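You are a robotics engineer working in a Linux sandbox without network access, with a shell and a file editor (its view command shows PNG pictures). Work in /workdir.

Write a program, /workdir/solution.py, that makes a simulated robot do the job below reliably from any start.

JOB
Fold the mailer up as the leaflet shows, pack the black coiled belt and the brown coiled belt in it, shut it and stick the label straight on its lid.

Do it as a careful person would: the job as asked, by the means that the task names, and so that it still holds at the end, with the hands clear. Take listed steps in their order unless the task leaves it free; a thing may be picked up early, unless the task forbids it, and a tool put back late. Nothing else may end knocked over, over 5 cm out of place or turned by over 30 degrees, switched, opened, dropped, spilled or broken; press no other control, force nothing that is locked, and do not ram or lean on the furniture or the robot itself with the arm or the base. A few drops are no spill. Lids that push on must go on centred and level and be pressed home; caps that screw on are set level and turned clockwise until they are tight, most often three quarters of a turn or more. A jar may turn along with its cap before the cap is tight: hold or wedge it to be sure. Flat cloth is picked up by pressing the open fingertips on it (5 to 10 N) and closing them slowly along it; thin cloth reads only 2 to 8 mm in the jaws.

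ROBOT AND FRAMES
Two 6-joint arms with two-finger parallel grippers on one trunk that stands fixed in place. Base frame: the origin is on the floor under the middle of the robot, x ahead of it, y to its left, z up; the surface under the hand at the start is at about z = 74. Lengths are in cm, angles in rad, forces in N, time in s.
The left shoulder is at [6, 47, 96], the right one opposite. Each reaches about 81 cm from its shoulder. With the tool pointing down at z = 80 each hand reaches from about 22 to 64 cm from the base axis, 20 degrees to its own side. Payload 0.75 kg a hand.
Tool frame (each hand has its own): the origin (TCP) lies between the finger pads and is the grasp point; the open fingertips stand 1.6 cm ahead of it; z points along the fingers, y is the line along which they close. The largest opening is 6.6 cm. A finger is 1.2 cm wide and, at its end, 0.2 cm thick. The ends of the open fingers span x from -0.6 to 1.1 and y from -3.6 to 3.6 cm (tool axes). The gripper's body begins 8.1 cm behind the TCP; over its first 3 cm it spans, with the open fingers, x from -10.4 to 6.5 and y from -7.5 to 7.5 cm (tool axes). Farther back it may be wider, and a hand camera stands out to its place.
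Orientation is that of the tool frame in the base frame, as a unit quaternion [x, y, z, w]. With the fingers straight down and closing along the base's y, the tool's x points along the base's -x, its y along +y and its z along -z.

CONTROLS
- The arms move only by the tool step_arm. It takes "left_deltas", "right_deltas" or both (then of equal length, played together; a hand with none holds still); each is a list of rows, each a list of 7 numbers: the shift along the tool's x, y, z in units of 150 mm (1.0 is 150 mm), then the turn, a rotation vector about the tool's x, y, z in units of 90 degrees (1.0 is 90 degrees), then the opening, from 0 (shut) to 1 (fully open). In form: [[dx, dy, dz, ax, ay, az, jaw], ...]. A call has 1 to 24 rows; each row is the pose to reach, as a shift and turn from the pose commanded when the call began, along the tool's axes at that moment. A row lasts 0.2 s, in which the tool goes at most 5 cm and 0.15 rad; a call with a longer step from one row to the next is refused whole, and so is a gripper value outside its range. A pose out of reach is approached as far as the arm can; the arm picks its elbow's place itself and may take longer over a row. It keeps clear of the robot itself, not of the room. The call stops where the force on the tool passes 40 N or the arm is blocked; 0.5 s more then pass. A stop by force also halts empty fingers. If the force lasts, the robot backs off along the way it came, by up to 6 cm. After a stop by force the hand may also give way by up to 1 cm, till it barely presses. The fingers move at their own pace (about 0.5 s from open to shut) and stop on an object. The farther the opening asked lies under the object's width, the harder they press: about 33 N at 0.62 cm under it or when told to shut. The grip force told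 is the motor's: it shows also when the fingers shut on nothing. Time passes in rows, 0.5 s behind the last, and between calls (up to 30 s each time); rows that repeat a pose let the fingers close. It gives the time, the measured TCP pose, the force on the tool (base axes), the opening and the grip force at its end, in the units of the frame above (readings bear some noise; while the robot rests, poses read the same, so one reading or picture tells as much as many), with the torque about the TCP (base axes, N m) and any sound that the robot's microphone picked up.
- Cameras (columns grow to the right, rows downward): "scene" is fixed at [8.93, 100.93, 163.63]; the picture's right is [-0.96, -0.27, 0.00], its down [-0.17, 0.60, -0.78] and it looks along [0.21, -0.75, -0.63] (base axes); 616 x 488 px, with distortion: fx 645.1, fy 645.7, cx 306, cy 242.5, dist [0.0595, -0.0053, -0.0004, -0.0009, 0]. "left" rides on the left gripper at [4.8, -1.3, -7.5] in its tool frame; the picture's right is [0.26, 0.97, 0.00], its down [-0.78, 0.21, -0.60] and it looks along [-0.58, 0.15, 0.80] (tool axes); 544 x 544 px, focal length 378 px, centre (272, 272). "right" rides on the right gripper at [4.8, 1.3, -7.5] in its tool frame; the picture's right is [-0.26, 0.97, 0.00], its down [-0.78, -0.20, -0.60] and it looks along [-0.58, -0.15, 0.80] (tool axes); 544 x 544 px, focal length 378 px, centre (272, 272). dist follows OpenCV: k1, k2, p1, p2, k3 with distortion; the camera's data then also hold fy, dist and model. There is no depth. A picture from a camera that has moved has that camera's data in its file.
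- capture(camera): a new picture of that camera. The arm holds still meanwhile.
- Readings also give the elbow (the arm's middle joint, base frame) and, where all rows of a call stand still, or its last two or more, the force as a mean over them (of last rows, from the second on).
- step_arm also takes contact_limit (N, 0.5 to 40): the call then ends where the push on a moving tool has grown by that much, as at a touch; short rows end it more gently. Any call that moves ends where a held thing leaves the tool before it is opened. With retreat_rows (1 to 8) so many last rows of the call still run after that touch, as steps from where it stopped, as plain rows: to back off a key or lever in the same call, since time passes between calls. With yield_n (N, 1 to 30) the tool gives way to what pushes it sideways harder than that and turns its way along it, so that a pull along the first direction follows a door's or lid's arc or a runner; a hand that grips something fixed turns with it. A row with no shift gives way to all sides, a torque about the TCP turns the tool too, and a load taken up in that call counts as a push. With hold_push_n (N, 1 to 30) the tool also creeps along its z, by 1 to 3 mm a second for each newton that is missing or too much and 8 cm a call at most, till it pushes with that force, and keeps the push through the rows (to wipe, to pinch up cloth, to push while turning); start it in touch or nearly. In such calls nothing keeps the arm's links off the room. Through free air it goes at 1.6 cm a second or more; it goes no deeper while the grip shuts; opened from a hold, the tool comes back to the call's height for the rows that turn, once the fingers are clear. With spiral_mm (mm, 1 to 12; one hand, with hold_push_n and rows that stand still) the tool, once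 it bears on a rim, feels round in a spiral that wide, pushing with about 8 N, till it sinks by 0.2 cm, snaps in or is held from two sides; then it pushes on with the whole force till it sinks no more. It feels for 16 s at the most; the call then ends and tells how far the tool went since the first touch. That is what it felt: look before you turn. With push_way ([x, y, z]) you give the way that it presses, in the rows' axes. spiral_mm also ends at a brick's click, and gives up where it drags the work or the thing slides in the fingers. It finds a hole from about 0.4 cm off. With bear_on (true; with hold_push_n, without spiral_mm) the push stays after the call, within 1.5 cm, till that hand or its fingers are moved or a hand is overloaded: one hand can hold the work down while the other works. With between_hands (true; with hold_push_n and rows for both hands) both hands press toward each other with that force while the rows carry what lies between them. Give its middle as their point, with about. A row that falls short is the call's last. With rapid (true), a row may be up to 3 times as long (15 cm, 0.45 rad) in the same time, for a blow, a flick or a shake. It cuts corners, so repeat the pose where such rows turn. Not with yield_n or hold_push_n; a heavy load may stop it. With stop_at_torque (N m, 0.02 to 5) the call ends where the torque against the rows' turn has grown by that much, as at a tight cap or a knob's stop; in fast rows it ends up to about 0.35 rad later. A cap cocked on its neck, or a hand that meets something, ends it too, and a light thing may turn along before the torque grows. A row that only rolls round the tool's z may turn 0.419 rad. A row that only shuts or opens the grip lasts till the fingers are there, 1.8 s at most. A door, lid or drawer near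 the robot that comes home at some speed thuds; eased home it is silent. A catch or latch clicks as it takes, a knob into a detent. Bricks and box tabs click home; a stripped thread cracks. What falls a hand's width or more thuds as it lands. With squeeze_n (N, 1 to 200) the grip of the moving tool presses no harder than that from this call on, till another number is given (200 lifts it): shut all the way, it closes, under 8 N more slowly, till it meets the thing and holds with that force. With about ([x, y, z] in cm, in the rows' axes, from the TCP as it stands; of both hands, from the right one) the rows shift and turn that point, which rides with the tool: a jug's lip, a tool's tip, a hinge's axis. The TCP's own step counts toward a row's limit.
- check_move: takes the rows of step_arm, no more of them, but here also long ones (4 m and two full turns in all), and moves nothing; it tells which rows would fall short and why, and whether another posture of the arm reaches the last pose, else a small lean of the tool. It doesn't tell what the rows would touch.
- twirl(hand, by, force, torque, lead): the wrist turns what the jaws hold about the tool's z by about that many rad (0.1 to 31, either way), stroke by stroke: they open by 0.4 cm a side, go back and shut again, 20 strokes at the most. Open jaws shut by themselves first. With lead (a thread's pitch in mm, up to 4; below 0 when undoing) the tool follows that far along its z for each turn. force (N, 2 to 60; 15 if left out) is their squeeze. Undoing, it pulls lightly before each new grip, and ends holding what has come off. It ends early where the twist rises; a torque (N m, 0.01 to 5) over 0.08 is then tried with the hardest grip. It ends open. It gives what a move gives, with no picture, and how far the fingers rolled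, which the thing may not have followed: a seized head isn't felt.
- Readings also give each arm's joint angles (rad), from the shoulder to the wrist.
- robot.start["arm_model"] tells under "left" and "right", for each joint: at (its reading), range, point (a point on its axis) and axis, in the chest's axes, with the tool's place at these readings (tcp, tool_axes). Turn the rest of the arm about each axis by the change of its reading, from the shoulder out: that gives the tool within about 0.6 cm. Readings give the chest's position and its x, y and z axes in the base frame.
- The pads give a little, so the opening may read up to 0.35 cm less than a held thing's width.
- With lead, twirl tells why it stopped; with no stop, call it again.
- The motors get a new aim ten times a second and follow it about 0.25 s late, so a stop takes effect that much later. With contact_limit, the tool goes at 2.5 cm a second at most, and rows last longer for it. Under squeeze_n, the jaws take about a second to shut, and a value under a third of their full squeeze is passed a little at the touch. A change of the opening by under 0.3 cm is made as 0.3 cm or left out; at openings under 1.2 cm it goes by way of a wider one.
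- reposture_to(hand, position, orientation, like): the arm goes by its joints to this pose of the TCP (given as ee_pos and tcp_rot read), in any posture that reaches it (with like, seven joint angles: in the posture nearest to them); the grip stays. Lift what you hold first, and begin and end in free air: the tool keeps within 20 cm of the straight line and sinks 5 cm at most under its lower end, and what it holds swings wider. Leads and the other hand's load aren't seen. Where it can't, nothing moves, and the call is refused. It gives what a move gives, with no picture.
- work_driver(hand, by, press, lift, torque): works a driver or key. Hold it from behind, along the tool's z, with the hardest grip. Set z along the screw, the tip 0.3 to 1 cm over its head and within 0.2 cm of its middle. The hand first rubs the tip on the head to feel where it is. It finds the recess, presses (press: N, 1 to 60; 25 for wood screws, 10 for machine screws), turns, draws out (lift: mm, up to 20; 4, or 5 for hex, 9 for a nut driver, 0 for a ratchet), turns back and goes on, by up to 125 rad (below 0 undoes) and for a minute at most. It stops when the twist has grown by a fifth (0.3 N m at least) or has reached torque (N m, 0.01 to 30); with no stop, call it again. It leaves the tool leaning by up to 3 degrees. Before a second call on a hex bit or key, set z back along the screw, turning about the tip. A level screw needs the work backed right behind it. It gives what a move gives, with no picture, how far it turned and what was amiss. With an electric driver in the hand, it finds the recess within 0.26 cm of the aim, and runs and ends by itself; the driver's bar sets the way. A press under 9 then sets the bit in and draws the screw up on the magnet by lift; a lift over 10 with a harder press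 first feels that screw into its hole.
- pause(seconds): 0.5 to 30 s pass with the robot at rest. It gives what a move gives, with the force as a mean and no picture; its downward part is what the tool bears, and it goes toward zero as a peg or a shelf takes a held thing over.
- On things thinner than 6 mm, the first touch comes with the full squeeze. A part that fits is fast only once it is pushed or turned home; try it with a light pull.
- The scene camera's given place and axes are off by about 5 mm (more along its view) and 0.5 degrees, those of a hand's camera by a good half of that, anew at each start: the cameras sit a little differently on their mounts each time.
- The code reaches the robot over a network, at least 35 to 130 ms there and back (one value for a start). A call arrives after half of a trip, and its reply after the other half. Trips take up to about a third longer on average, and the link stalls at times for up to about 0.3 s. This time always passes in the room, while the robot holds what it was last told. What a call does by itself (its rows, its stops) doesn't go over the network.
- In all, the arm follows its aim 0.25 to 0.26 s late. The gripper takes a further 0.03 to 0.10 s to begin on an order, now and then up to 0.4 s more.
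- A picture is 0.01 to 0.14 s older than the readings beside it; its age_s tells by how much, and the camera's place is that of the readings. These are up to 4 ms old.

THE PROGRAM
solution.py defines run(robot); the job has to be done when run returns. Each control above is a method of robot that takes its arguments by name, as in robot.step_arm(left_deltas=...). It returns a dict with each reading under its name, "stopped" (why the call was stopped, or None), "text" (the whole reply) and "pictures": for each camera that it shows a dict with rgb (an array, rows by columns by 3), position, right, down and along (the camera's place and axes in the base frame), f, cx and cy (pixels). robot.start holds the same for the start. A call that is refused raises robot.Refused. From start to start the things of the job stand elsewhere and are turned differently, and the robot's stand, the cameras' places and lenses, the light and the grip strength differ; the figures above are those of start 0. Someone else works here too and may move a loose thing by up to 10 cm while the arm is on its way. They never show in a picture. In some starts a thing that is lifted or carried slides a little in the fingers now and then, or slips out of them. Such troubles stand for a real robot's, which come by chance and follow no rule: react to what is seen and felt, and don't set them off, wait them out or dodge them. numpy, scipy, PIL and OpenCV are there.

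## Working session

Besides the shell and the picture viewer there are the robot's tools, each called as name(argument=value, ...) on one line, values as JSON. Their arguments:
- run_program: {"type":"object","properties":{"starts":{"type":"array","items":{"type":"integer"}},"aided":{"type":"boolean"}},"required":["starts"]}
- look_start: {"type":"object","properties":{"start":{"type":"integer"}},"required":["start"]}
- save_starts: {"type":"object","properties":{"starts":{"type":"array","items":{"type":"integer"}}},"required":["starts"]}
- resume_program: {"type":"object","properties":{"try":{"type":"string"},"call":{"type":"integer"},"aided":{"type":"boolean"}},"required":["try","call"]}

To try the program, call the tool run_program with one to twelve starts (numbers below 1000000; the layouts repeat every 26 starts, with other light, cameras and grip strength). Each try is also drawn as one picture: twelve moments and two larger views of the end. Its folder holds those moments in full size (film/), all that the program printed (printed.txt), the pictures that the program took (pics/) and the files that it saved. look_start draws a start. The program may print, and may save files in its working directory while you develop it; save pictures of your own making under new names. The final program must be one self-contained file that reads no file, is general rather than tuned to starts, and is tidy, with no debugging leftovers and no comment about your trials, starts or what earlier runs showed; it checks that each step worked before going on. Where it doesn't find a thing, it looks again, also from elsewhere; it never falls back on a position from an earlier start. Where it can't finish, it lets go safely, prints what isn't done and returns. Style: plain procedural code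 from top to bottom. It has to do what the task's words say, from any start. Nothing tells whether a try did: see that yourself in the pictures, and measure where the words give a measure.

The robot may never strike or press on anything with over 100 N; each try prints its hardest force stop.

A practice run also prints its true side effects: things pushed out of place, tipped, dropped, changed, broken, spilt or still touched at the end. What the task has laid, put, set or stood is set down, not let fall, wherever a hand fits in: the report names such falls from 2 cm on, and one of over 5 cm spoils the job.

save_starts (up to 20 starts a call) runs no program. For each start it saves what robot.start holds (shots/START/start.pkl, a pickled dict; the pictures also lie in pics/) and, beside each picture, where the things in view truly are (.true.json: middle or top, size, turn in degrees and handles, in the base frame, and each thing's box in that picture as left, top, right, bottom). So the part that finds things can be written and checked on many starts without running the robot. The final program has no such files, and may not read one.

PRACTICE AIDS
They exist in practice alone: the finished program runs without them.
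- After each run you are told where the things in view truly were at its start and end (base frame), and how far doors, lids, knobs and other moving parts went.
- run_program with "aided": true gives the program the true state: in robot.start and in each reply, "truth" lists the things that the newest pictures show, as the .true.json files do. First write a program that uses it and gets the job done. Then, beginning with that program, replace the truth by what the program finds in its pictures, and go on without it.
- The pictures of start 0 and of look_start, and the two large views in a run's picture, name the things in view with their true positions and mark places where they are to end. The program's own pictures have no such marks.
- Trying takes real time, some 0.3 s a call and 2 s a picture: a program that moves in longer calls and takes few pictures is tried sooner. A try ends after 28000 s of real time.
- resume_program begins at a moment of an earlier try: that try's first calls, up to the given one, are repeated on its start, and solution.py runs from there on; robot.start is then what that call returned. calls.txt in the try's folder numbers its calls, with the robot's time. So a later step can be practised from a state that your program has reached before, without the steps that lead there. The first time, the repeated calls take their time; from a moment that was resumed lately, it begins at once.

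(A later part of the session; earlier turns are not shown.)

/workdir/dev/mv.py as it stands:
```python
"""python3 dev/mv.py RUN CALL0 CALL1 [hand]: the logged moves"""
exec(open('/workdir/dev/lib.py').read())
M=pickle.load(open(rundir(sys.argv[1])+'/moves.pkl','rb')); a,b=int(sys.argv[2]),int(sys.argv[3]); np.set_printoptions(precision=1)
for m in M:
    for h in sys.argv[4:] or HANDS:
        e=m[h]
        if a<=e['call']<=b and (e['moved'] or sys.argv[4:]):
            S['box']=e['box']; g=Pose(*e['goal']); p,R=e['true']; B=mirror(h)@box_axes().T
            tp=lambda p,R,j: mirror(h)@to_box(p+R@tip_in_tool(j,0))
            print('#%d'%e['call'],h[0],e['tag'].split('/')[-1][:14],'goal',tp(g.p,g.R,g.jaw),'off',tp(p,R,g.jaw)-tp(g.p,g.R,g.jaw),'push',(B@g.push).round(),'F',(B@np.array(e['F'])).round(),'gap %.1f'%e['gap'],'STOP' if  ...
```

```bash
cd /workdir && sed -n 1,275p src/f_hold.py
```

```text
# ---------------------------------------------------------------- holding the mailer

def raised(pose, by):
    return pose._replace(p=pose.p + by * Z, push=np.zeros(3))


def drawn_back(pose, by):
    return pose._replace(p=pose.p - by * pose.R[:, 2], push=np.zeros(3))


def touch_down(h, point, R, jaw, finger=0):
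    """Set a fingertip on the surface at a point; returns the height at which it reads there."""
    level = np.array(point, float) + (0.48 * abs(R[2, 0]) + 0.28 * abs(R[2, 1])) * Z
    travel(h, at(h, level + 3 * Z, R, jaw, finger))
    move(**{h: at(h, level + 1.2 * Z, R, jaw, finger)})
    lag = tip(h, finger)[2] - level[2] - 1.2
    for depth in (0.3, 0.6, 0.9):
        move(step=0.4, **{h: at(h, level - (depth + lag) * Z, R, jaw, finger)})
        if tip(h, finger)[2] > level[2] - depth + 0.12 or 'rehearsal' in S:
            break
    note('touch', lag, depth, tip(h, finger)[2] - level[2]) if depth > 0.3 else 0
    return tip(h, finger)[2]


def hold(h, point, R, force, jaw=0.0):
    """Press the mailer on the table with the fingertips."""
    if not S[h]['holds']:
        level = touch_down(h, point, R, jaw)
        move(**{h: at(h, [*point[:2], level], R, jaw, push=-force * Z)})
        S[h]['holds'] = 'press'


def lift_off(h, height=3.0):
    goal, S[h]['holds'] = S[h]['goal'], None
    move(**{h: [raised(goal, 0), raised(goal, 1), raised(goal, height)]})


def pinch(h, pose, jaw, run):
    """Come along the fingers to a pose, with them so far open, and shut them."""
    travel(h, drawn_back(pose._replace(jaw=jaw), run))
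    move(step=1.2, rest=2, **{h: [pose._replace(jaw=jaw), pose]})
    S[h]['holds'] = 'pinch'


def let_go(h, jaw, run=5):
    goal, S[h]['holds'] = drawn_back(S[h]['goal'], 0), None
    move(**{h: [goal, goal._replace(jaw=jaw), goal._replace(jaw=jaw), drawn_back(goal._replace(jaw=jaw), run)]})


def grip_side_wall(h):
    """Hold the mailer by a finished side wall."""
    if S[h]['holds'] != 'pinch':
        pinch(h, at(h, [-1.3, 8.48, 4.5], leaning(-44, 0)), 0.5, 6)
        move(**{h: S[h]['goal']._replace(push=-20 * Z)})


def release(h):
    if S[h]['holds'] == 'pinch':
        let_go(h, 0.5, 6)
    elif S[h]['holds'] == 'belt':
        put_back_belt(h)
    elif S[h]['holds'] == 'press':
        lift_off(h)


# ---------------------------------------------------------------- shifting the mailer

def sliding_push(h, a, b):
    """The push of a fingertip that slides the mailer from a to b; an arm that draws in needs more of it."""
    way = (b - a) / max(1, np.linalg.norm(b - a))
    return (0.3 * way - Z) * (17 - 4 * way @ unit((a - shoulder(h)) * [1, 1, 0]))


def carry(place):
    """Take the mailer along with the hands that hold it."""
    boxes, ways = np.linspace(S['box'], place, 7), {}
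    for h in HANDS:
        if S[h]['holds']:
            goal = S[h]['goal']
            points = carried(goal.p[None], boxes)[:, 0]
            push = sliding_push(h, points[0], points[-1]) * (S[h]['holds'] == 'press')
            ways[h] = [Pose(p, rot(2, box[2] - boxes[0, 2]) @ goal.R, goal.jaw, push) for p, box in zip(points, boxes)]
            if S[h]['holds'] == 'pinch':
                ways[h].append(ways[h][-1]._replace(push=goal.push))
    S['box'] = place
    move(step=0.9, **ways)


def drag(place):
    """Slide and turn the mailer with a fingertip of each hand pressed on its flat parts, if there is room for them."""
    for h in HANDS:
        release(h)
        park(h)
    path, card = np.linspace(S['box'], place, 7), mailer_points()
    walls = cKDTree(card[card[:, 2] > TABLE + 1])

    def cost(h, point, R):
        pose = at(h, point, R)
        points = hand_points(pose)[::2]
        swept = carried(points, path)
        return (strain_at(h, [pose, raised(pose, 4)], path).max() + cramp(hand_gap(swept).min(), 2)
                + 0.1 * lack(trunk_gap(swept).min(), 5) + cramp(edge_gap(carried(pose.p[None], path)).min(), 3.5)
                + cramp(walls.query(points, distance_upper_bound=2)[0].min(), 2) + 0.3 * (R[2, 2] + 1) + 1 / point[1]
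                + cramp((SIDE[h] * to_box(points)[:, 1]).min(), 1.5))
    grips = {h: min(((h, [x, y, CARD], leaning(ahead, aside, closing))
                     for x in (-3, 0, 3) for y in (6.5, 12, 18)[:3 if angle(h, 'outer') + angle(h, 'inner') < 10 else 1]
                     for ahead in (-25, -8, 10) for aside in (0, 15, 30) for closing in range(-135, 181, 45)),
                    key=lambda grip: cost(*grip)) for h in HANDS}
    note('drag', *[(grip[1][:2], round(cost(*grip), 1)) for grip in grips.values()])
    if max(cost(*grip) for grip in grips.values()) > 8:
        return False
    for grip in grips.values():
        hold(*grip, 15)
    carry(place)
    for _ in range(3):
        lags = {h: (S[h]['goal'].p - true_pose(h)[0]) * [1, 1, 0] for h in HANDS}
        if max(map(np.linalg.norm, lags.values())) > 0.45:
            move(rest=1, **{h: S[h]['goal']._replace(push=S[h]['goal'].push + 2 * lags[h].clip(-1, 1)) for h in HANDS})
    note('lags', *[to_box(S[h]['goal'].p) - to_box(true_pose(h)[0]) for h in HANDS], *[S[h]['goal'].push for h in HANDS])
    for h in HANDS:
        lift_off(h, 4)
    park('right')
    return True


def make_room(*steps, rounds=3):
    """Shift the mailer, if need be, to where some steps can be done."""
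    if 'rehearsal' in S and not S['rehearsal']['sliding']:
        return
    for _ in range(rounds):
        place = best_place(steps, [(fold_the_rest if S['locked'] else fold_first_corner,)])[1]
        if place is S['box']:
            return
        holder = next((h for h in HANDS if S[h]['holds'] == 'pinch'), None)
        if 'rehearsal' in S:
            for S['box'] in np.linspace(S['box'], place, 7):
                S['rehearsal']['card'].append(mailer_points())
            return
        if holder:
            park(OTHER[holder])
            carry(place)
        elif not drag(place):
            return
        observe(OTHER[holder or 'right'])


def take_over(h):
    """Let this hand alone hold the mailer, by its side wall."""
    if S[h]['holds'] != 'pinch':
        make_room((release, OTHER[h]), (grip_side_wall, h))
        release(OTHER[h])
        grip_side_wall(h)
        observe(OTHER[h])


# ---------------------------------------------------------------- bending panels

def own(h, name):
    """A panel's full name; of a pair, the one on this hand's side is meant."""
    return name if name in PANELS else h + ' ' + name


def angle(h, name):
    return S['fold'][own(h, name)]


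def bent(h, fold):
    return {**S['fold'], **{own(h, name): a for name, a in fold.items()}}


def expect(h, fold):
    S['fold'] = bent(h, fold)


def spot(h, name, point, fold):
    """Where a point of the flat blank is at these crease angles, in the terms of `at`."""
    return mirror(h) @ folded(own(h, name), mirror(h) @ point, bent(h, fold))


def axes(h, name, fold):
    """How a panel is turned at these crease angles, in the terms of `at`."""
    return mirror(h) @ panel_pose(own(h, name), bent(h, fold))[0] @ mirror(h)


def bend(h, folds, pose_for, step=1.5):
    """Move the hand as `pose_for` says while the creases go through these angles."""
    way, last = [], {name: angle(h, name) for fold in folds for name in fold}
    for fold in folds:
        stages = [{name: a + u * (fold.get(name, a) - a) for name, a in last.items()} for u in np.arange(1, 7) / 6]
        way, last = way + [pose_for(stage) for stage in stages], stages[-1]
    expect(h, last)
    move(step=step, **{h: way})


def pinched(h, name, point, R):
    """For `bend`: the shut hand keeps its place and its axes on a panel."""
    return lambda fold: at(h, spot(h, name, point, fold), axes(h, name, fold) @ R)


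def pitched(out, pitch, finger, side=0):
    """Tool axes that close along `out` and lean that way, with the given finger as the outer one."""
    along = out * sin(pitch) + Z * cos(pitch)
    return frame(-along * cos(side) - np.cross(Z, out) * sin(side), finger * (out * cos(pitch) - Z * sin(pitch)))


def pry(h, foot, out, reach, finger, top, force):
    """Bend a flat panel up to an angle with a fingertip that presses on its edge, so that it stays a little raised.

    `foot` lies under the crease, and the edge lies `reach` from it along `out`.  The finger pushes towards the
    other hand, which braces itself against it, so that the mailer neither turns nor slides.
    """
    foot, R = np.array([*foot, 0.0]), pitched(out, 9, finger)
    foot = foot + touch_down(h, foot + (reach + 0.8) * out, R, 0.7, finger) * Z
    other = S[OTHER[h]]['goal']
    held, across = mirror(h) @ to_box(other.p + other.R @ tip_in_tool(0, 0)) - foot, np.cross(Z, out)
    skew = held @ across / (reach - held @ out) * across

    def radial(a):
        return cos(a) * out + sin(a) * Z

    def on_arc(a, r, push=(0, 0, 0)):
        return at(h, foot + r * radial(a), R, 0.7, finger, push)

    def radius():
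        d = tip(h, finger) - foot
        return np.hypot(d[2], d @ out)
    braced = other._replace(push=other.push + max(5, force - 9) * box_axes() @ mirror(h) @ (out - skew))
    move(step=0.3, **{h: [on_arc(0, reach - 0.1, f * (skew - out) - 10 * Z) for f in (force / 2, force)],
                      OTHER[h]: [other, braced]})
    edge = radius()
    for a in np.linspace(0, top, int(top / 11) + 1)[1:]:
        push = 3 * radial(a + 90) + force * np.interp(a, [38, 80], [1, 0.45]) * (cos(a) * skew - radial(a))
        move(step=0.25, rest=2, **{h: on_arc(a, edge - 0.1, push)})
        if radius() < reach - 0.8:
            break
    note('pry', edge - reach, a, radius() - edge)
    move(step=1, **{h: [on_arc(a, edge + 0.3), on_arc(a, edge + 1.3), on_arc(35, reach + 2.5)], OTHER[h]: other})


def scoop(h, foot, out, reach, finger, pitch, depth, side=0):
    """Run the outer finger under a lifted edge and raise the panel till it lies on the pad."""
    foot, R = np.array([*foot, 0.0]), pitched(out, pitch, finger, side)
    level = touch_down(h, foot + (reach + 0.8) * out, R, 1.0, finger)
    along = sin(pitch) * out + cos(pitch) * Z
    way = [at(h, foot + (reach - 0.3) * out + level * Z, R, 1.0, finger, -3 * Z)]
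    for a in np.linspace(0, 90 - pitch, 7)[1:]:
        edge = foot + reach * (cos(a) * out + sin(a) * Z) + CARD / 2 * Z
        under = min(depth, (edge[2] - level) / cos(pitch))
        way.append(at(h, edge - under * along - 0.4 * (1 - a / (90 - pitch)) * out, R, 1.0, finger))
    move(step=0.6, **{h: way})


def do(h, holding, step, done, *later):
    """Unless it is done already: make room for a step, do it while the other hand holds, and see that it has worked."""
    S['effort'] = min(S['tries'].get((step.__name__, h), 0), 3)
    if done():
        return
    make_room((holding, OTHER[h]), (step, h), *((step, h) for step in later))
    holding(OTHER[h])
    S['tries'][step.__name__, h] = S['effort'] + 1
    step(h)
    observe(h)
    if not done():
        raise Trouble(step.__name__.replace('_', ' ') + ' did not work')
```

View /workdir/runs/096_start288/film.png

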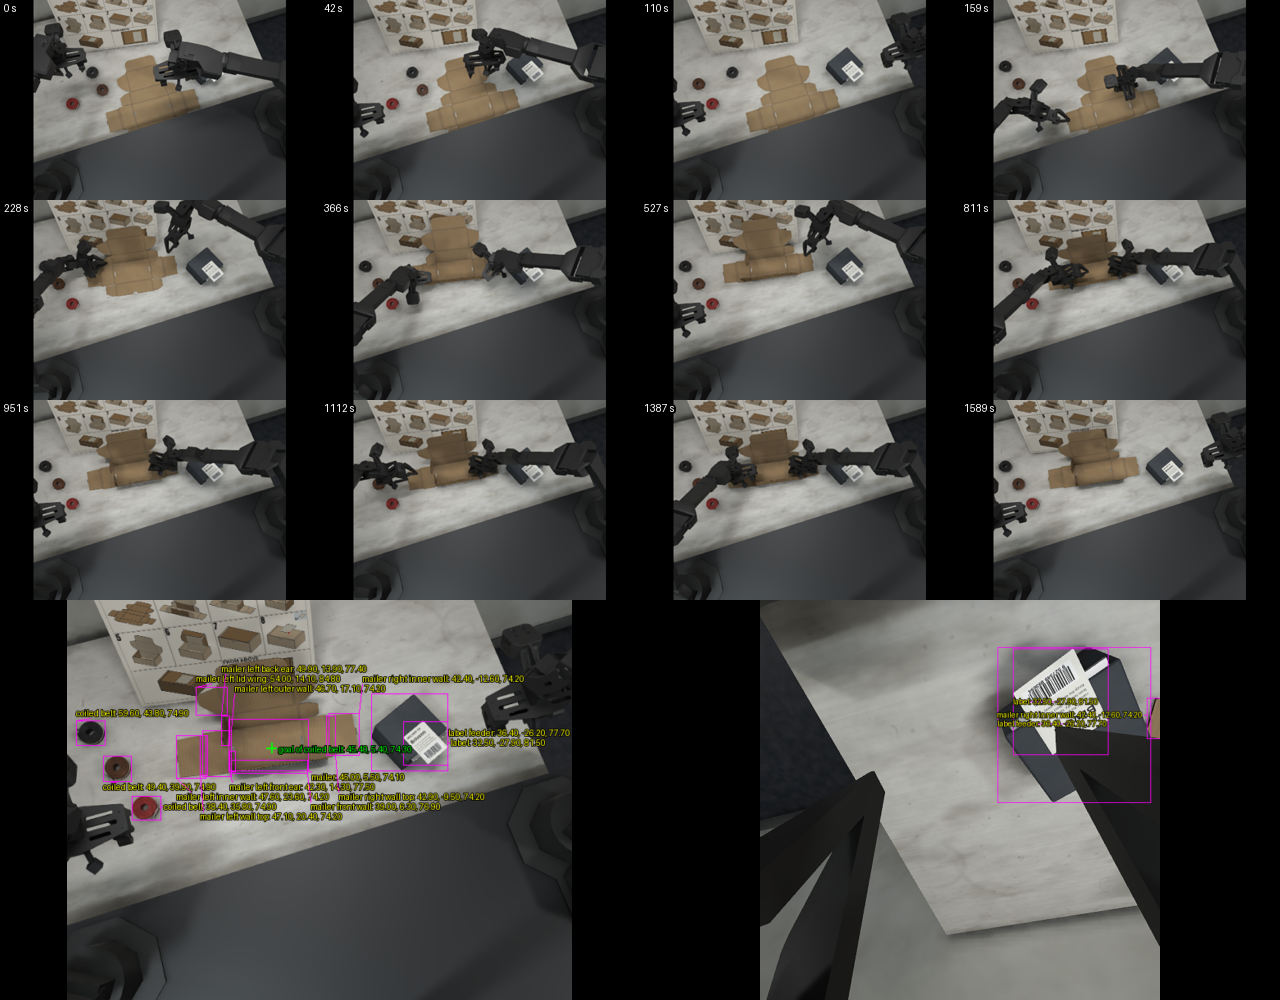

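```bash
cd /workdir && python3 dev/mv.py 096_start288 312 322 2>&1 | cut -c1-200; echo; python3 dev/mv.py 096_start288 347 362 2>&1 | cut -c1-200; cat dev/lib.py | head -40
```

```text
#312 l travel goal [-2.2 19.3  3.4] off [-0.3 -1.   0.6] push [0. 0. 0.] F [ 1. -0.  2.] gap 4.6 
#313 l touch_down goal [-2.2 19.3  1.6] off [-0.3 -1.   0.6] push [0. 0. 0.] F [ 1. -0.  2.] gap 4.6 
#314 l touch_down goal [-2.2 19.3 -0.4] off [-0.3 -1.   1.2] push [0. 0. 0.] F [-8.  3. 20.] gap 4.6 
#315 l pry goal [-2.2 18.4  0.7] off [-1.2 -3.8  0.7] push [  1. -15. -10.] F [-2.  1. -2.] gap 4.6 
#315 r pry goal [-0.9  6.9  0.4] off [-0.3 -0.2 -0. ] push [ -0.  -6. -26.] F [ 2.  1. 14.] gap 0.0 
#316 l pry goal [-2.2 14.6  1.1] off [-0.2 -2.7  1.1] push [  1. -15.  -0.] F [-2.  8.  4.] gap 4.6 
#317 l pry goal [-2.2 19.6  5.3] off [-0.2 -0.9  0.3] push [0. 0. 0.] F [ 6. -2. -3.] gap 4.6 
#317 r pry goal [-0.9  6.9  0.4] off [-0.3 -0.2 -0. ] push [  0.   0. -26.] F [ 2. -3. 26.] gap 0.0 
#318 l travel goal [-2.2 19.1  5.3] off [-0.2 -0.9  0.5] push [0. 0. 0.] F [ 1. -0.  2.] gap 6.6 
#319 l touch_down goal [-2.2 19.1  3.5] off [-0.2 -0.9  0.6] push [0. 0. 0.] F [-2.  0.  3.] gap 6.6 
#320 l touch_down goal [-2.2 19.1  1.4] off [ 0.  -0.9  1.2] push [0. 0. 0.] F [-10.   4.  17.] gap 6.5 
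#321 l scoop goal [-2.2 15.1  4.9] off [-0.1 -0.9  0.6] push [0. 0. 0.] F [-1. -0. -5.] gap 6.6 
#322 l lift_side_wall goal [-2.2  4.6  9.3] off [-0.7 -0.9  0.1] push [ 0. -1. -5.] F [-4.  2.  1.] gap 6.6 

#347 l travel goal [-20.9  27.8  25.3] off [-0.4 -0.4  0.1] push [0. 0. 0.] F [ 5. -1.  1.] gap 6.6 
#348 r travel goal [-0.8  7.   3.5] off [-0.3 -0.   0.1] push [0. 0. 0.] F [-3.  3.  3.] gap 0.0 
#349 r touch_down goal [-0.8  7.   1.7] off [-0.3 -0.2  0.2] push [0. 0. 0.] F [-3.  4.  3.] gap 0.0 
#350 r touch_down goal [-0.8  7.   0. ] off [-0.2 -0.4  0.4] push [0. 0. 0.] F [-3.  4.  6.] gap 0.0 
#351 r hold goal [-0.8  7.   0.5] off [-0.2 -0.4 -0. ] push [  0.   0. -26.] F [ 2. -4. 26.] gap 0.0 
#352 l travel goal [-2.2 19.3  3.4] off [-0.1 -1.1  0.4] push [0. 0. 0.] F [-4.  2.  2.] gap 4.5 
#353 l touch_down goal [-2.2 19.3  1.6] off [-0.1 -1.   0.4] push [0. 0. 0.] F [1. 1. 2.] gap 4.5 
#354 l touch_down goal [-2.2 19.3 -0.3] off [-0.2 -1.   1.1] push [0. 0. 0.] F [-7.  2. 17.] gap 4.5 
#355 l pry goal [-2.2 18.4  0.8] off [-1.5 -4.1  0.5] push [  1. -16. -10.] F [-2.  1. -3.] gap 4.5 
#355 r pry goal [-0.8  7.   0.5] off [-0.2 -0.4 -0. ] push [ -0.  -7. -26.] F [ 7. -3. 10.] gap 0.0 
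#356 l pry goal [-2.2 14.3  1. ] off [-1.2 -4.1  1.2] push [  1. -16.  -1.] F [-5.  4.  2.] gap 4.5 
#357 l pry goal [-2.2 19.6  5.3] off [-0.3 -0.9  0.4] push [0. 0. 0.] F [ 6. -3. -4.] gap 4.5 
#357 r pry goal [-0.8  7.   0.5] off [-0.3 -0.3 -0. ] push [  0.   0. -26.] F [-0. -2. 24.] gap 0.0 
#358 l travel goal [-2.2 19.1  5.3] off [-0.3 -0.9  0.5] push [0. 0. 0.] F [2. 1. 2.] gap 6.6 
#359 l touch_down goal [-2.2 19.1  3.5] off [-0.5 -0.9  0.5] push [0. 0. 0.] F [-4.  1.  2.] gap 6.6 
#360 l touch_down goal [-2.2 19.1  1.6] off [-0.1 -0.9  1.1] push [0. 0. 0.] F [-9.  3. 15.] gap 6.5 
#361 l scoop goal [-2.2 15.1  4.9] off [-0.2 -0.9  0.5] push [0. 0. 0.] F [ 0.  0. -5.] gap 6.6 
#362 l lift_side_wall goal [-2.2  4.6  9.3] off [-0.8 -0.9  0.1] push [-0. -1. -5.] F [-4.  2.  2.] gap 6.6 
"""shared helpers for offline work"""
import pickle,sys,glob,json,numpy as np,cv2,os,time
for _f in sorted(glob.glob('/workdir/src/[a-y]_*.py'))+['/workdir/src/z_dev.py']: exec(compile(open(_f).read(),_f,'exec'),globals())
def rundir(r):
    r=str(r); return r if os.path.isdir(r) else sorted(glob.glob('/workdir/runs/'+r+('' if '_' in r else '_*')))[0]
def load_log(r): return pickle.load(open(rundir(r)+'/log.pkl','rb'))
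def raw(e): return cv2.imdecode(e['jpg'],1)
def logged_view(e):
    S.setdefault('white',{})[e['name']]=e['white']
    v=view_of(e['name'],{**e['pic'],'rgb':raw(e)}); v.update(e['view']); return v
def layout_truth(k):
    out=[]
    for f in glob.glob(f'/workdir/shots/{k%26}/pics/*.true.json'):
        for t in json.load(open(f))['things']:
            if not any(o['name']==t['name'] and o.get('centre')==t.get('centre') for o in out): out.append(t)
    return out
def sheet(tiles,cols,path='/workdir/tmp/s.png'):
    tiles=[np.clip(t,0,255).astype(np.uint8) for t in tiles]; tiles=[np.dstack([t]*3) if t.ndim==2 else t for t in tiles]
    H=max(t.shape[0] for t in tiles); W=max(t.shape[1] for t in tiles)
    tiles=[np.pad(t,((0,H-t.shape[0]),(0,W-t.shape[1]),(0,0))) for t in tiles]
    while len(tiles)%cols: tiles.append(0*tiles[0])
    cv2.imwrite(path,np.vstack([np.hstack(tiles[i:i+cols]) for i in range(0,len(tiles),cols)])[...,::-1])

class FakeRobot:
    n=0; start={}
    class Refused(Exception): pass
def offline(path):
    S.update(robot=FakeRobot(),reply={'left_finger_gap':0.8,'right_finger_gap':0.8}); load_state(path)
```

```bash
cd /workdir && cat src/z_dev.py | head -120; grep -h "lift_side_wall/pry" runs/09[16]_*/out.txt | awk '{print $3}' | sort -n | tr '\n' ' '
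```

```text
# ================================================================ development hooks
import pickle, sys, copy
np.set_printoptions(precision=2, suppress=True, linewidth=160)
LOG, MOVES, WARNED = [], [], {}
NAMES = {'front': 'front wall', 'back': 'back wall', 'lid': 'lid', 'tuck': 'tuck flap'}
for _h in HANDS:
    NAMES.update({_h + ' ' + a: _h + ' ' + b for a, b in (('front ear', 'front ear'), ('back ear', 'back ear'), ('wing', 'lid wing'), ('outer', 'outer wall'), ('top', 'wall top'), ('inner', 'inner wall'))})
def dry(): return 'DRY' in globals()
_PLAIN = {'do', 'works', 'fold_first_corner', 'fold_the_rest', 'lock_side', 'note', 'peek', 'watch', 'track', 'make_room', 'place_cost', 'best_place', 'rehearse', 'move', 'send', 'go_on', 'look', 'tag', 'warn', 'run', '<module>', 'ensure', '<lambda>', '<listcomp>', '<dictcomp>', 'capture', 'step_arm', 'pause', 'check_path', 'bend', 'check_fold', 'observe', '_note', 'main'}
def tag(n=2):
    f = sys._getframe(1); names = []
    while f:
        if f.f_globals is globals() and f.f_code.co_name not in _PLAIN and not f.f_code.co_name.startswith('_'): names.append(f.f_code.co_name)
        f = f.f_back
    return '/'.join(names[:n][::-1])
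def warn(kind, who, level=0, *rest):
    key = (kind, who[:1], tag(3).replace('fold_mailer/', ''))
    if key not in WARNED or level < WARNED[key][0]: WARNED[key] = (level, *rest)
class Spy:
    def __init__(s, robot): s.r = robot; s.start = robot.start; s.Refused = robot.Refused; s.n = 0; s.last = None
    def _note(s, reply):
        s.n += 1; s.last = reply
        if reply.get('truth'): S['truth'] = reply['truth']
        for k in reply if 'time_s' in reply and not dry() else ():
            if k not in s.start and not any(w in k for w in ('mean force', 'joints allow', 'truth', 'stops so far')):
                print('  **', tag(), 't=%.0f' % reply['time_s'], k[:32], ':', str(reply[k])[:70])
        return reply
    def capture(s, **k): return s._note(s.r.capture(**k))
    def step_arm(s, **k): return s._note(s.r.step_arm(**k))
    def pause(s, **k): return s._note(s.r.pause(**k))
    def reposture_to(s, **k):
        print('  ** anchor', tag())
        try: return s._note(s.r.reposture_to(**k))
        except s.Refused as e: print('  ** refused', e); raise
_begin, _look, _send = begin, look, send
def begin(robot): _begin(Spy(robot))
def look(name):
    view = _look(name); reply = S['robot'].last
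    if not dry():
        LOG.append(dict(name=name, jpg=cv2.imencode('.jpg', reply['pictures'][name]['rgb'], [cv2.IMWRITE_JPEG_QUALITY, 96, cv2.IMWRITE_JPEG_SAMPLING_FACTOR, cv2.IMWRITE_JPEG_SAMPLING_FACTOR_444])[1], pic={k: v for k, v in reply['pictures'][name].items() if k != 'rgb'},
                    view={k: v for k, v in view.items() if k not in ('rgb', 'grey', 'warm', 'other hand')}, fold=dict(S['fold']), white=S['white'][name], call=S['robot'].n,
                    truth=reply.get('truth'), box=np.array(S.get('box', [0, 0, 0])), tag=tag(3), t=S['reply']['time_s'], hands={h: (*true_pose(h), gap(h) / GAP) for h in HANDS}))
    return view
def send(paths, options):
    if dry() and 'check_path' in globals():
        for h, path in paths.items(): check_path(h, path)
    out = _send(paths, options); reply = S['reply']
    MOVES.append({h: dict(sent=S[h]['sent'], read=read_pose(h), F=reply[h+'_contact_force'], gap=gap(h), goal=tuple(S[h]['goal']), true=true_pose(h), stopped=out[0], tag=tag(3), t=reply['time_s'], moved=h in paths, box=np.array(S.get('box', [0, 0, 0])), call=S['robot'].n) for h in HANDS})
    return out
def T():
    return {t['name']: t for t in S.get('truth') or S['robot'].start.get('truth') or []}
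def now(name):
    return T().get('mailer ' + NAMES[name], {}).get('now', np.nan)
def true_box():
    m = T()['mailer']; return np.array([*m['centre'][:2], np.radians(m['yaw'] + 90)])
def short(n): return ''.join(w[0] for w in n.split()) if ' ' in n else n
def force(h):
    return mirror(h) @ box_axes().T @ np.array(S['reply'][h + '_contact_force'])
def save_state(name):
    d = {k: ({a: ('Pose', tuple(b)) if isinstance(b, Pose) else b for a, b in v.items()} if k in HANDS else v) for k, v in S.items() if k not in ('robot', 'reply', 'room')}
    d['calls'] = S['robot'].n
    pickle.dump(d, open(name + '.pkl', 'wb'))
def load_state(path):
    S['flat'] = False; S.update(pickle.load(open(path, 'rb')))
    S['robot'].n = S.pop('calls')
    for h in HANDS:
        S[h] = {a: Pose(*b[1]) if isinstance(b, tuple) and isinstance(b[0], str) else b for a, b in S[h].items()}
        S[h]['goal'] = Pose(*S[h]['goal']); S[h].setdefault('adrift', False)
    for k, v in dict(inside={}, tries={}, laid=False, stuck=False).items(): S.setdefault(k, v)
    if 'leaflet' in S: map_room()
def resume(robot, path):
    spy = Spy(robot); spy.start = {**spy.start, **robot.pause(seconds=0.5)}; _begin(spy); load_state(path)
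def dump():
    if not dry(): pickle.dump(LOG, open('log.pkl', 'wb')); pickle.dump(MOVES, open('moves.pkl', 'wb'))
def real(): return 'rehearsal' not in S
def note(*a):
    if real() and (not dry() or a[0] == 'drag'): print('  >>' if dry() else '   ', tag(), *[round(float(x), 2) if isinstance(x, (float, np.floating)) else x for x in a])
def truth_of(entries):
    seen = {}
    for e in entries:
        for t in e['truth'] or []:
            if t['name'] != 'coiled belt': seen[t['name']] = t
    fold = {n: seen['mailer ' + k]['now'] for n, k in NAMES.items() if 'mailer ' + k in seen}
    m = seen.get('mailer')
    return fold, m and np.array([*m['centre'][:2], np.radians(m['yaw'] + 90)]), m and m['tilt'], seen
def fold_text(f): return ' '.join('%s=%.0f' % (short(n), a) for n, a in f.items() if abs(a) > 0.9)
def peek(what, h):
    if real() and not dry() and AIDED():
        look(h); f, b, tilt, _ = truth_of(LOG[-1:]); g = S[h]['goal']
        print('    peek', what, fold_text({n: a for n, a in f.items() if n.split()[-1] in PEEK and n.split()[0] != OTHER[h]}), 'F', force(h), 'gap', gap(h), 'off', mirror(h) @ (to_box(true_pose(h)[0]) - to_box(g.p)))
PEEK = ['lid', 'tuck', 'front', 'back', 'outer', 'top', 'inner', 'ear']
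def AIDED(): return bool(S.get('truth') or S['robot'].start.get('truth'))
_track, _measure_belt, _calibrate, _best_place = track, measure_belt, calibrate, best_place
_agreement = agreement
def agreement(views, state):
    S['agreement'] = _agreement(views, state); return S['agreement']
def calibrate():
    views = _calibrate()
    if AIDED(): S['gauge'] = S['box'] - truth_of(LOG)[1]
    return views
def track(views):
    if dry(): return True
    before, old = dict(S['fold']), S['box']
    for e in LOG[-len(views):]: e['group'] = S['robot'].n; e['locked'] = set(S['locked'])
    ok = _track(views)
    text = '' if S['agreement'] > 0.25 else ' AGREE %.2f' % S['agreement']
    if AIDED():
        f, b, tilt, _ = truth_of(LOG[-len(views):])
        if b is not None:
            b = b + S['gauge']; b[2] = old[2] + wrap(b[2] - old[2]); d = (S['box'] - b) * [1, 1, 57.3]
            if max(abs(d) / [0.4, 0.4, 1.5]) > 1: text += ' BOXERR %s' % np.round(d, 1)
        text += ''.join(' ERR:%s=%.0f/%.0f' % (short(n), S['fold'][n], a) for n, a in f.items() if abs(S['fold'][n] - a) > 9)
        if tilt: text += ' tilt %s' % tilt
    d = (S['box'] - old) * [1, 1, 57.3]
    print('%s t=%.0f #%d %s|' % (tag(), S['reply']['time_s'], S['robot'].n, 'moved %s ' % np.round(d, 1) if max(abs(d) / [0.5, 0.5, 1.8]) > 1 else ''), ' '.join('%s=%.0f' % (short(n), a) for n, a in S['fold'].items() if abs(a - before[n]) > 4), text)
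    if 'peeled' in S and AIDED() and 'label' in truth_of(LOG[-2:])[3]:
        t = truth_of(LOG[-2:])[3]['label']; print('    label', to_box(np.array(t['centre']) + [*S['gauge'][:2], 0]), round(t['yaw'] + 90 - np.degrees(S['box'][2])), t['tilt'], t['foot_top_z'])
    save_state('s%d' % S['robot'].n)
-4.58 -4.5 -4.49 -4.3 -4.14 -3.8 -0.27 -0.25 -0.21 -0.19 -0.18 -0.18 -0.16 -0.14 -0.13 -0.1 -0.1 -0.1 -0.1 -0.09 -0.09 -0.09 -0.09 -0.05 -0.04 -0.04 -0.04 -0.03 -0.03 -0.03 -0.02 -0.01 0.02 0.02 0.02 0.03 0.04 0.04 0.04 0.05 0.05 0.06 0.08 0.08 0.09 0.1 0.1 0.1 0.13 0.14 0.14 0.16 
```

```bash
cd /workdir && sed -n 60,330p src/a_core.py
```

```text
def wrap(a):
    return (a + np.pi) % (2 * np.pi) - np.pi


def sin(deg):
    return np.sin(np.radians(deg))


def cos(deg):
    return np.cos(np.radians(deg))


DOWN = frame([0, 0, -1], [0, 1, 0])

# ---------------------------------------------------------------- arm model

UPPER, FORE, WRIST, KINK = 30.594, 30.0, 19.97, 0.1974
STIFFNESS = 100 * np.array([95, 300, 300, 70, 80, 80.0])
GAP = 6.59
TIP_X, TIP_Z = 0.31, 1.65


def shoulder(h):
    return np.array([6.0, 47.0 * SIDE[h], 96.0])


def forward(h, q):
    """TCP and tool axes at these joint angles."""
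    waist = rot(2, q[0])
    fore = waist @ rot(1, q[1] + q[2])
    R = fore @ rot(2, q[3]) @ rot(1, q[4]) @ rot(2, q[5])
    upper = waist @ rot(1, q[1] + KINK)
    return shoulder(h) + UPPER * upper[:, 2] + FORE * fore[:, 2] + WRIST * R[:, 2], R


def inverse(h, p, R):
    """Joint angles (first axis) for a pose or an array of poses, elbow up and wrist bent forward."""
    x, y, z = np.moveaxis(p - WRIST * R[..., 2] - shoulder(h), -1, 0)
    d = np.clip(np.sqrt(x * x + y * y + z * z), 1, UPPER + FORE - 1e-3)
    q0 = np.arctan2(y, x)
    q1 = np.arctan2(np.hypot(x, y), z) - KINK - np.arccos((UPPER ** 2 + d * d - FORE ** 2) / (2 * UPPER * d))
    q2 = np.pi + KINK - np.arccos((UPPER ** 2 + FORE ** 2 - d * d) / (2 * UPPER * FORE))
    E = np.moveaxis(np.broadcast_to(R, (*x.shape, 3, 3)), (-2, -1), (0, 1))
    out, side = np.cos(q0) * E[0] + np.sin(q0) * E[1], np.cos(q0) * E[1] - np.sin(q0) * E[0]
    under, along = np.cos(q1 + q2) * out - np.sin(q1 + q2) * E[2], np.sin(q1 + q2) * out + np.cos(q1 + q2) * E[2]
    return np.array([q0, q1, q2, np.arctan2(side[2], under[2]), np.arccos(np.clip(along[2], -1, 1)),
                     np.arctan2(along[1], -along[0])])


def slack(h, p, R):
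    """How far a pose lies inside what the arm does well; below 0 it lies outside."""
    q = inverse(h, p, R)
    reach = np.linalg.norm(p - WRIST * R[..., 2] - shoulder(h), axis=-1)
    return np.min([(59.6 - reach) / 10, 1.15 - q[1], 2.95 - q[2], 2.6 - abs(q[3]), q[4] - 0.15, 2.1 - q[4],
                   2.95 - abs(q[5])], 0)


def joint_error(cal, q):
    """True joint angles minus their readings."""
    e = cal[:6].copy()
    e[1] += cal[12] * (np.sin(q[1] + KINK) - 0.7)
    e[2] += cal[13] * (np.sin(q[1] + q[2]) - 0.9)
    return e


def read_pose(h):
    r = S['reply']
    return np.array(r[h + '_ee_pos'], float), Rotation.from_quat(r[h + '_tcp_rot']).as_matrix()


def read_joints(h):
    return inverse(h, *read_pose(h))


def true_pose(h):
    """Where the hand really is, by the calibrated model."""
    if 'rehearsal' in S:
        return S[h]['goal'][:2]
    q = read_joints(h)
    return forward(h, q + joint_error(S[h]['cal'], q))


# ---------------------------------------------------------------- moving

def begin(robot):
    S.clear()
    S.update(robot=robot, reply=robot.start, fold=dict.fromkeys(PANELS, 0.0), white={}, belts={}, inside={},
             locked=set(), tries={}, flat=True, laid=False, stuck=False, clicks=0, effort=0)
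    for h in HANDS:
        S[h] = dict(cal=np.zeros(14), goal=Pose(None, None, 1.0), holds=None)
        resync(h)


def resync(h):
    """At the start and after a stop the robot aims at where the hand is."""
    arm = S[h]
    arm.update(sent=read_pose(h), q=read_joints(h), way=np.zeros(6), goal=Pose(*true_pose(h), arm['goal'].jaw),
               adrift=False)


def anchor(h):
    """After a row that fell short the robot's aim is not known exactly: give it anew, as a whole pose."""
    if not S[h]['adrift']:
        return
    p, R = S[h]['sent']
    try:
        S['reply'] = S['robot'].reposture_to(hand=h, position=p.tolist(), like=S['reply'][h + '_joint angles'],
                                             orientation=Rotation.from_matrix(R).as_quat().tolist())
    except S['robot'].Refused:
        return
    S[h]['adrift'] = False
    for hand in HANDS if S['reply']['stopped'] else ():
        resync(hand)


def command_for(h, pose):
    """What to ask for so that the hand truly gets to a pose and pushes there, for all friction and sag."""
    arm = S[h]
    q = inverse(h, pose.p, pose.R)
    q = q - joint_error(arm['cal'], q - arm['cal'][:6])
    if np.any(pose.push):
        ends = [p + TIP_Z * R[:, 2] for p, R in (forward(h, q + d) for d in 1e-4 * np.eye(7, 6))]
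        q = q + (np.array(ends[:6]) - ends[6]) @ pose.push / 1e-4 / STIFFNESS
    arm['way'] = np.clip(arm['way'] + wrap(q - arm['q']) / 0.0015, -1, 1)
    arm['q'] = q
    load = np.sin(q[1] + KINK) + 0.6 * np.sin(q[1] + q[2])
    friction = np.array([2.7, 4.5 + 7 * load, 7.2, 2, 2.5, 2]) / 1000
    return forward(h, q + friction * arm['way'] - [0, (13 * load - 8.5) / 1000, 0, 0, 0, 0])


def between(a, b, t):
    return Pose(a.p + (b.p - a.p) * t, a.R @ turn(turn_of(a.R.T @ b.R) * t), a.jaw + (b.jaw - a.jaw) * t,
                a.push + (b.push - a.push) * t)


def rows_for(a, b, step):
    length, push = np.linalg.norm(b.p - a.p), np.linalg.norm(b.push - a.push)
    return max(1, int(np.ceil(max(length / step, length / 4.2 + push / 4, abs(b.jaw - a.jaw) / 0.5,
                                  np.linalg.norm(turn_of(a.R.T @ b.R)) / min(0.11, 0.1 * step)))))


def shortfall(text):
    return max(map(float, re.findall(r'short by ([\d.]+) cm', text)), default=0)


def send(paths, options):
    """Play lists of up to 24 poses, one a row.  Returns why they were cut short, if so, and the rows played."""
    commands, rows = {}, {}
    for h, path in paths.items():
        p0, R0 = S[h]['sent']
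        commands[h] = [command_for(h, pose) for pose in path]
        rows[h + '_deltas'] = [[*(R0.T @ (p - p0) / 15), *(turn_of(R0.T @ R) / (np.pi / 2)),
                                float(np.clip(pose.jaw, 0, 1))] for (p, R), pose in zip(commands[h], path)]
    reply = S['reply'] = S['robot'].step_arm(**rows, **options)
    S['clicks'] += 'click' in str(reply.get('heard'))
    short = {key.split()[0]: str(reply[key]) for key in reply if 'out of reach' in key}
    cut = reply['stopped'] or ' '.join(short.values())
    row = re.search(r'row (\d+)', cut)
    played = min(int(row.group(1)), len(path)) if row else len(path)
    for h in paths:
        S[h].update(sent=commands[h][played - 1], goal=paths[h][played - 1])
    for h in HANDS:
        if reply['stopped'] or shortfall(short.get(h, '')) > 1 and not np.any(S[h]['goal'].push):
            resync(h)
        S[h]['adrift'] |= h in short and not reply['stopped']
    return cut, played


def move(step=3.0, rest=0, options=None, tries=4, **ways):
    """Lead one hand or both through poses, by at most `step` cm a row, and stay for `rest` rows."""
    ways = {h: way if isinstance(way, list) else [way] for h, way in ways.items()}
    legs = max(len(way) for way in ways.values())
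    ways = {h: [S[h]['goal']] + way + [way[-1]] * (legs - len(way)) for h, way in ways.items()}
    paths = {h: [] for h in ways}
    for k in range(legs):
        n = max(rows_for(way[k], way[k + 1], step) for way in ways.values())
        for h, way in ways.items():
            paths[h] += [between(way[k], way[k + 1], (i + 1) / n) for i in range(n)]
    for h, path in paths.items():
        path += [path[-1]] * rest
    if 'rehearsal' in S:
        for h, path in paths.items():
            S['rehearsal'][h] += path
            S[h]['goal'] = path[-1]
        return
    for first in range(0, len(path), 24):
        idle = {h: S[h]['goal'] for h in HANDS if h not in paths and np.any(S[h]['goal'].push)}
        cut, played = send({h: path[first:first + 24] for h, path in paths.items()}, options or {})
        if cut:
            left = {h: path[first + played - 1:] for h, path in paths.items()}
            return go_on(cut, left, idle, step, options, tries - 1)


def go_on(cut, paths, idle, step, options, tries):
    """A stop takes the push off a resting hand too: put it back, and carry on if the cause is harmless."""
    if not tries:
        raise Trouble(cut)
    stopped = S['reply']['stopped']
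    overloaded = [h for h in idle if stopped and f'({h} hand)' in stopped and 'force' in stopped]
    if stopped and idle:
        move(tries=tries, **{h: goal._replace(push=goal.push * (0.8 if h in overloaded else 1))
                             for h, goal in idle.items()})
    if shortfall(cut) > 1.5 or stopped and not overloaded and 'left the tool' not in stopped:
        raise Trouble(cut)
    if all(len(path) > 1 for path in paths.values()):
        move(step, 0, options, tries, **{h: path[1:] for h, path in paths.items()})


def wait(seconds):
    if 'rehearsal' not in S:
        S['reply'] = S['robot'].pause(seconds=seconds)


def gap(h):
    return S['reply'][h + '_finger_gap']


# ---------------------------------------------------------------- the box frame

def box_axes():
    return rot(2, S['box'][2])


def to_base(point):
    return np.array([*S['box'][:2], TABLE]) + box_axes() @ np.asarray(point, float)


def to_box(point):
    return (np.asarray(point, float) - [*S['box'][:2], TABLE]) @ box_axes()


def tip_in_tool(jaw, finger):
    return np.array([TIP_X, finger * jaw * GAP / 2, TIP_Z])


def mirror(h):
    return np.diag([1.0, SIDE[h], 1.0])


def at(h, point, R, jaw=0.0, finger=0, push=(0, 0, 0)):
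    """The pose that puts a fingertip (0: the middle of both) at a point of the box frame.

    All is given as for the left hand, and is mirrored for the right one.
    """
    M = mirror(h)
    R = box_axes() @ M @ R @ M
    return Pose(to_base(M @ point) - R @ tip_in_tool(jaw, SIDE[h] * finger), R, jaw, box_axes() @ M @ push)


def tip(h, finger=0):
    """Where a fingertip is now, in the terms of `at`."""
    p, R = true_pose(h)
    return mirror(h) @ to_box(p + R @ tip_in_tool(S[h]['goal'].jaw, SIDE[h] * finger))


def leaning(x, y, closing=90):
    """Tool axes of a hand whose wrist leans by so many degrees towards X and Y; it closes at an angle to X."""
    return frame([-np.tan(np.radians(x)), -np.tan(np.radians(y)), -1], [cos(closing), sin(closing), 0])


# ---------------------------------------------------------------- the mailer's panels

CARD = 0.28


def both_sides(half):
    return half + [(x, -y) for x, y in half[::-1]]


def panel_table():
    """For each panel: its parent, a point of its crease, the way it points when flat, and its outline."""
```

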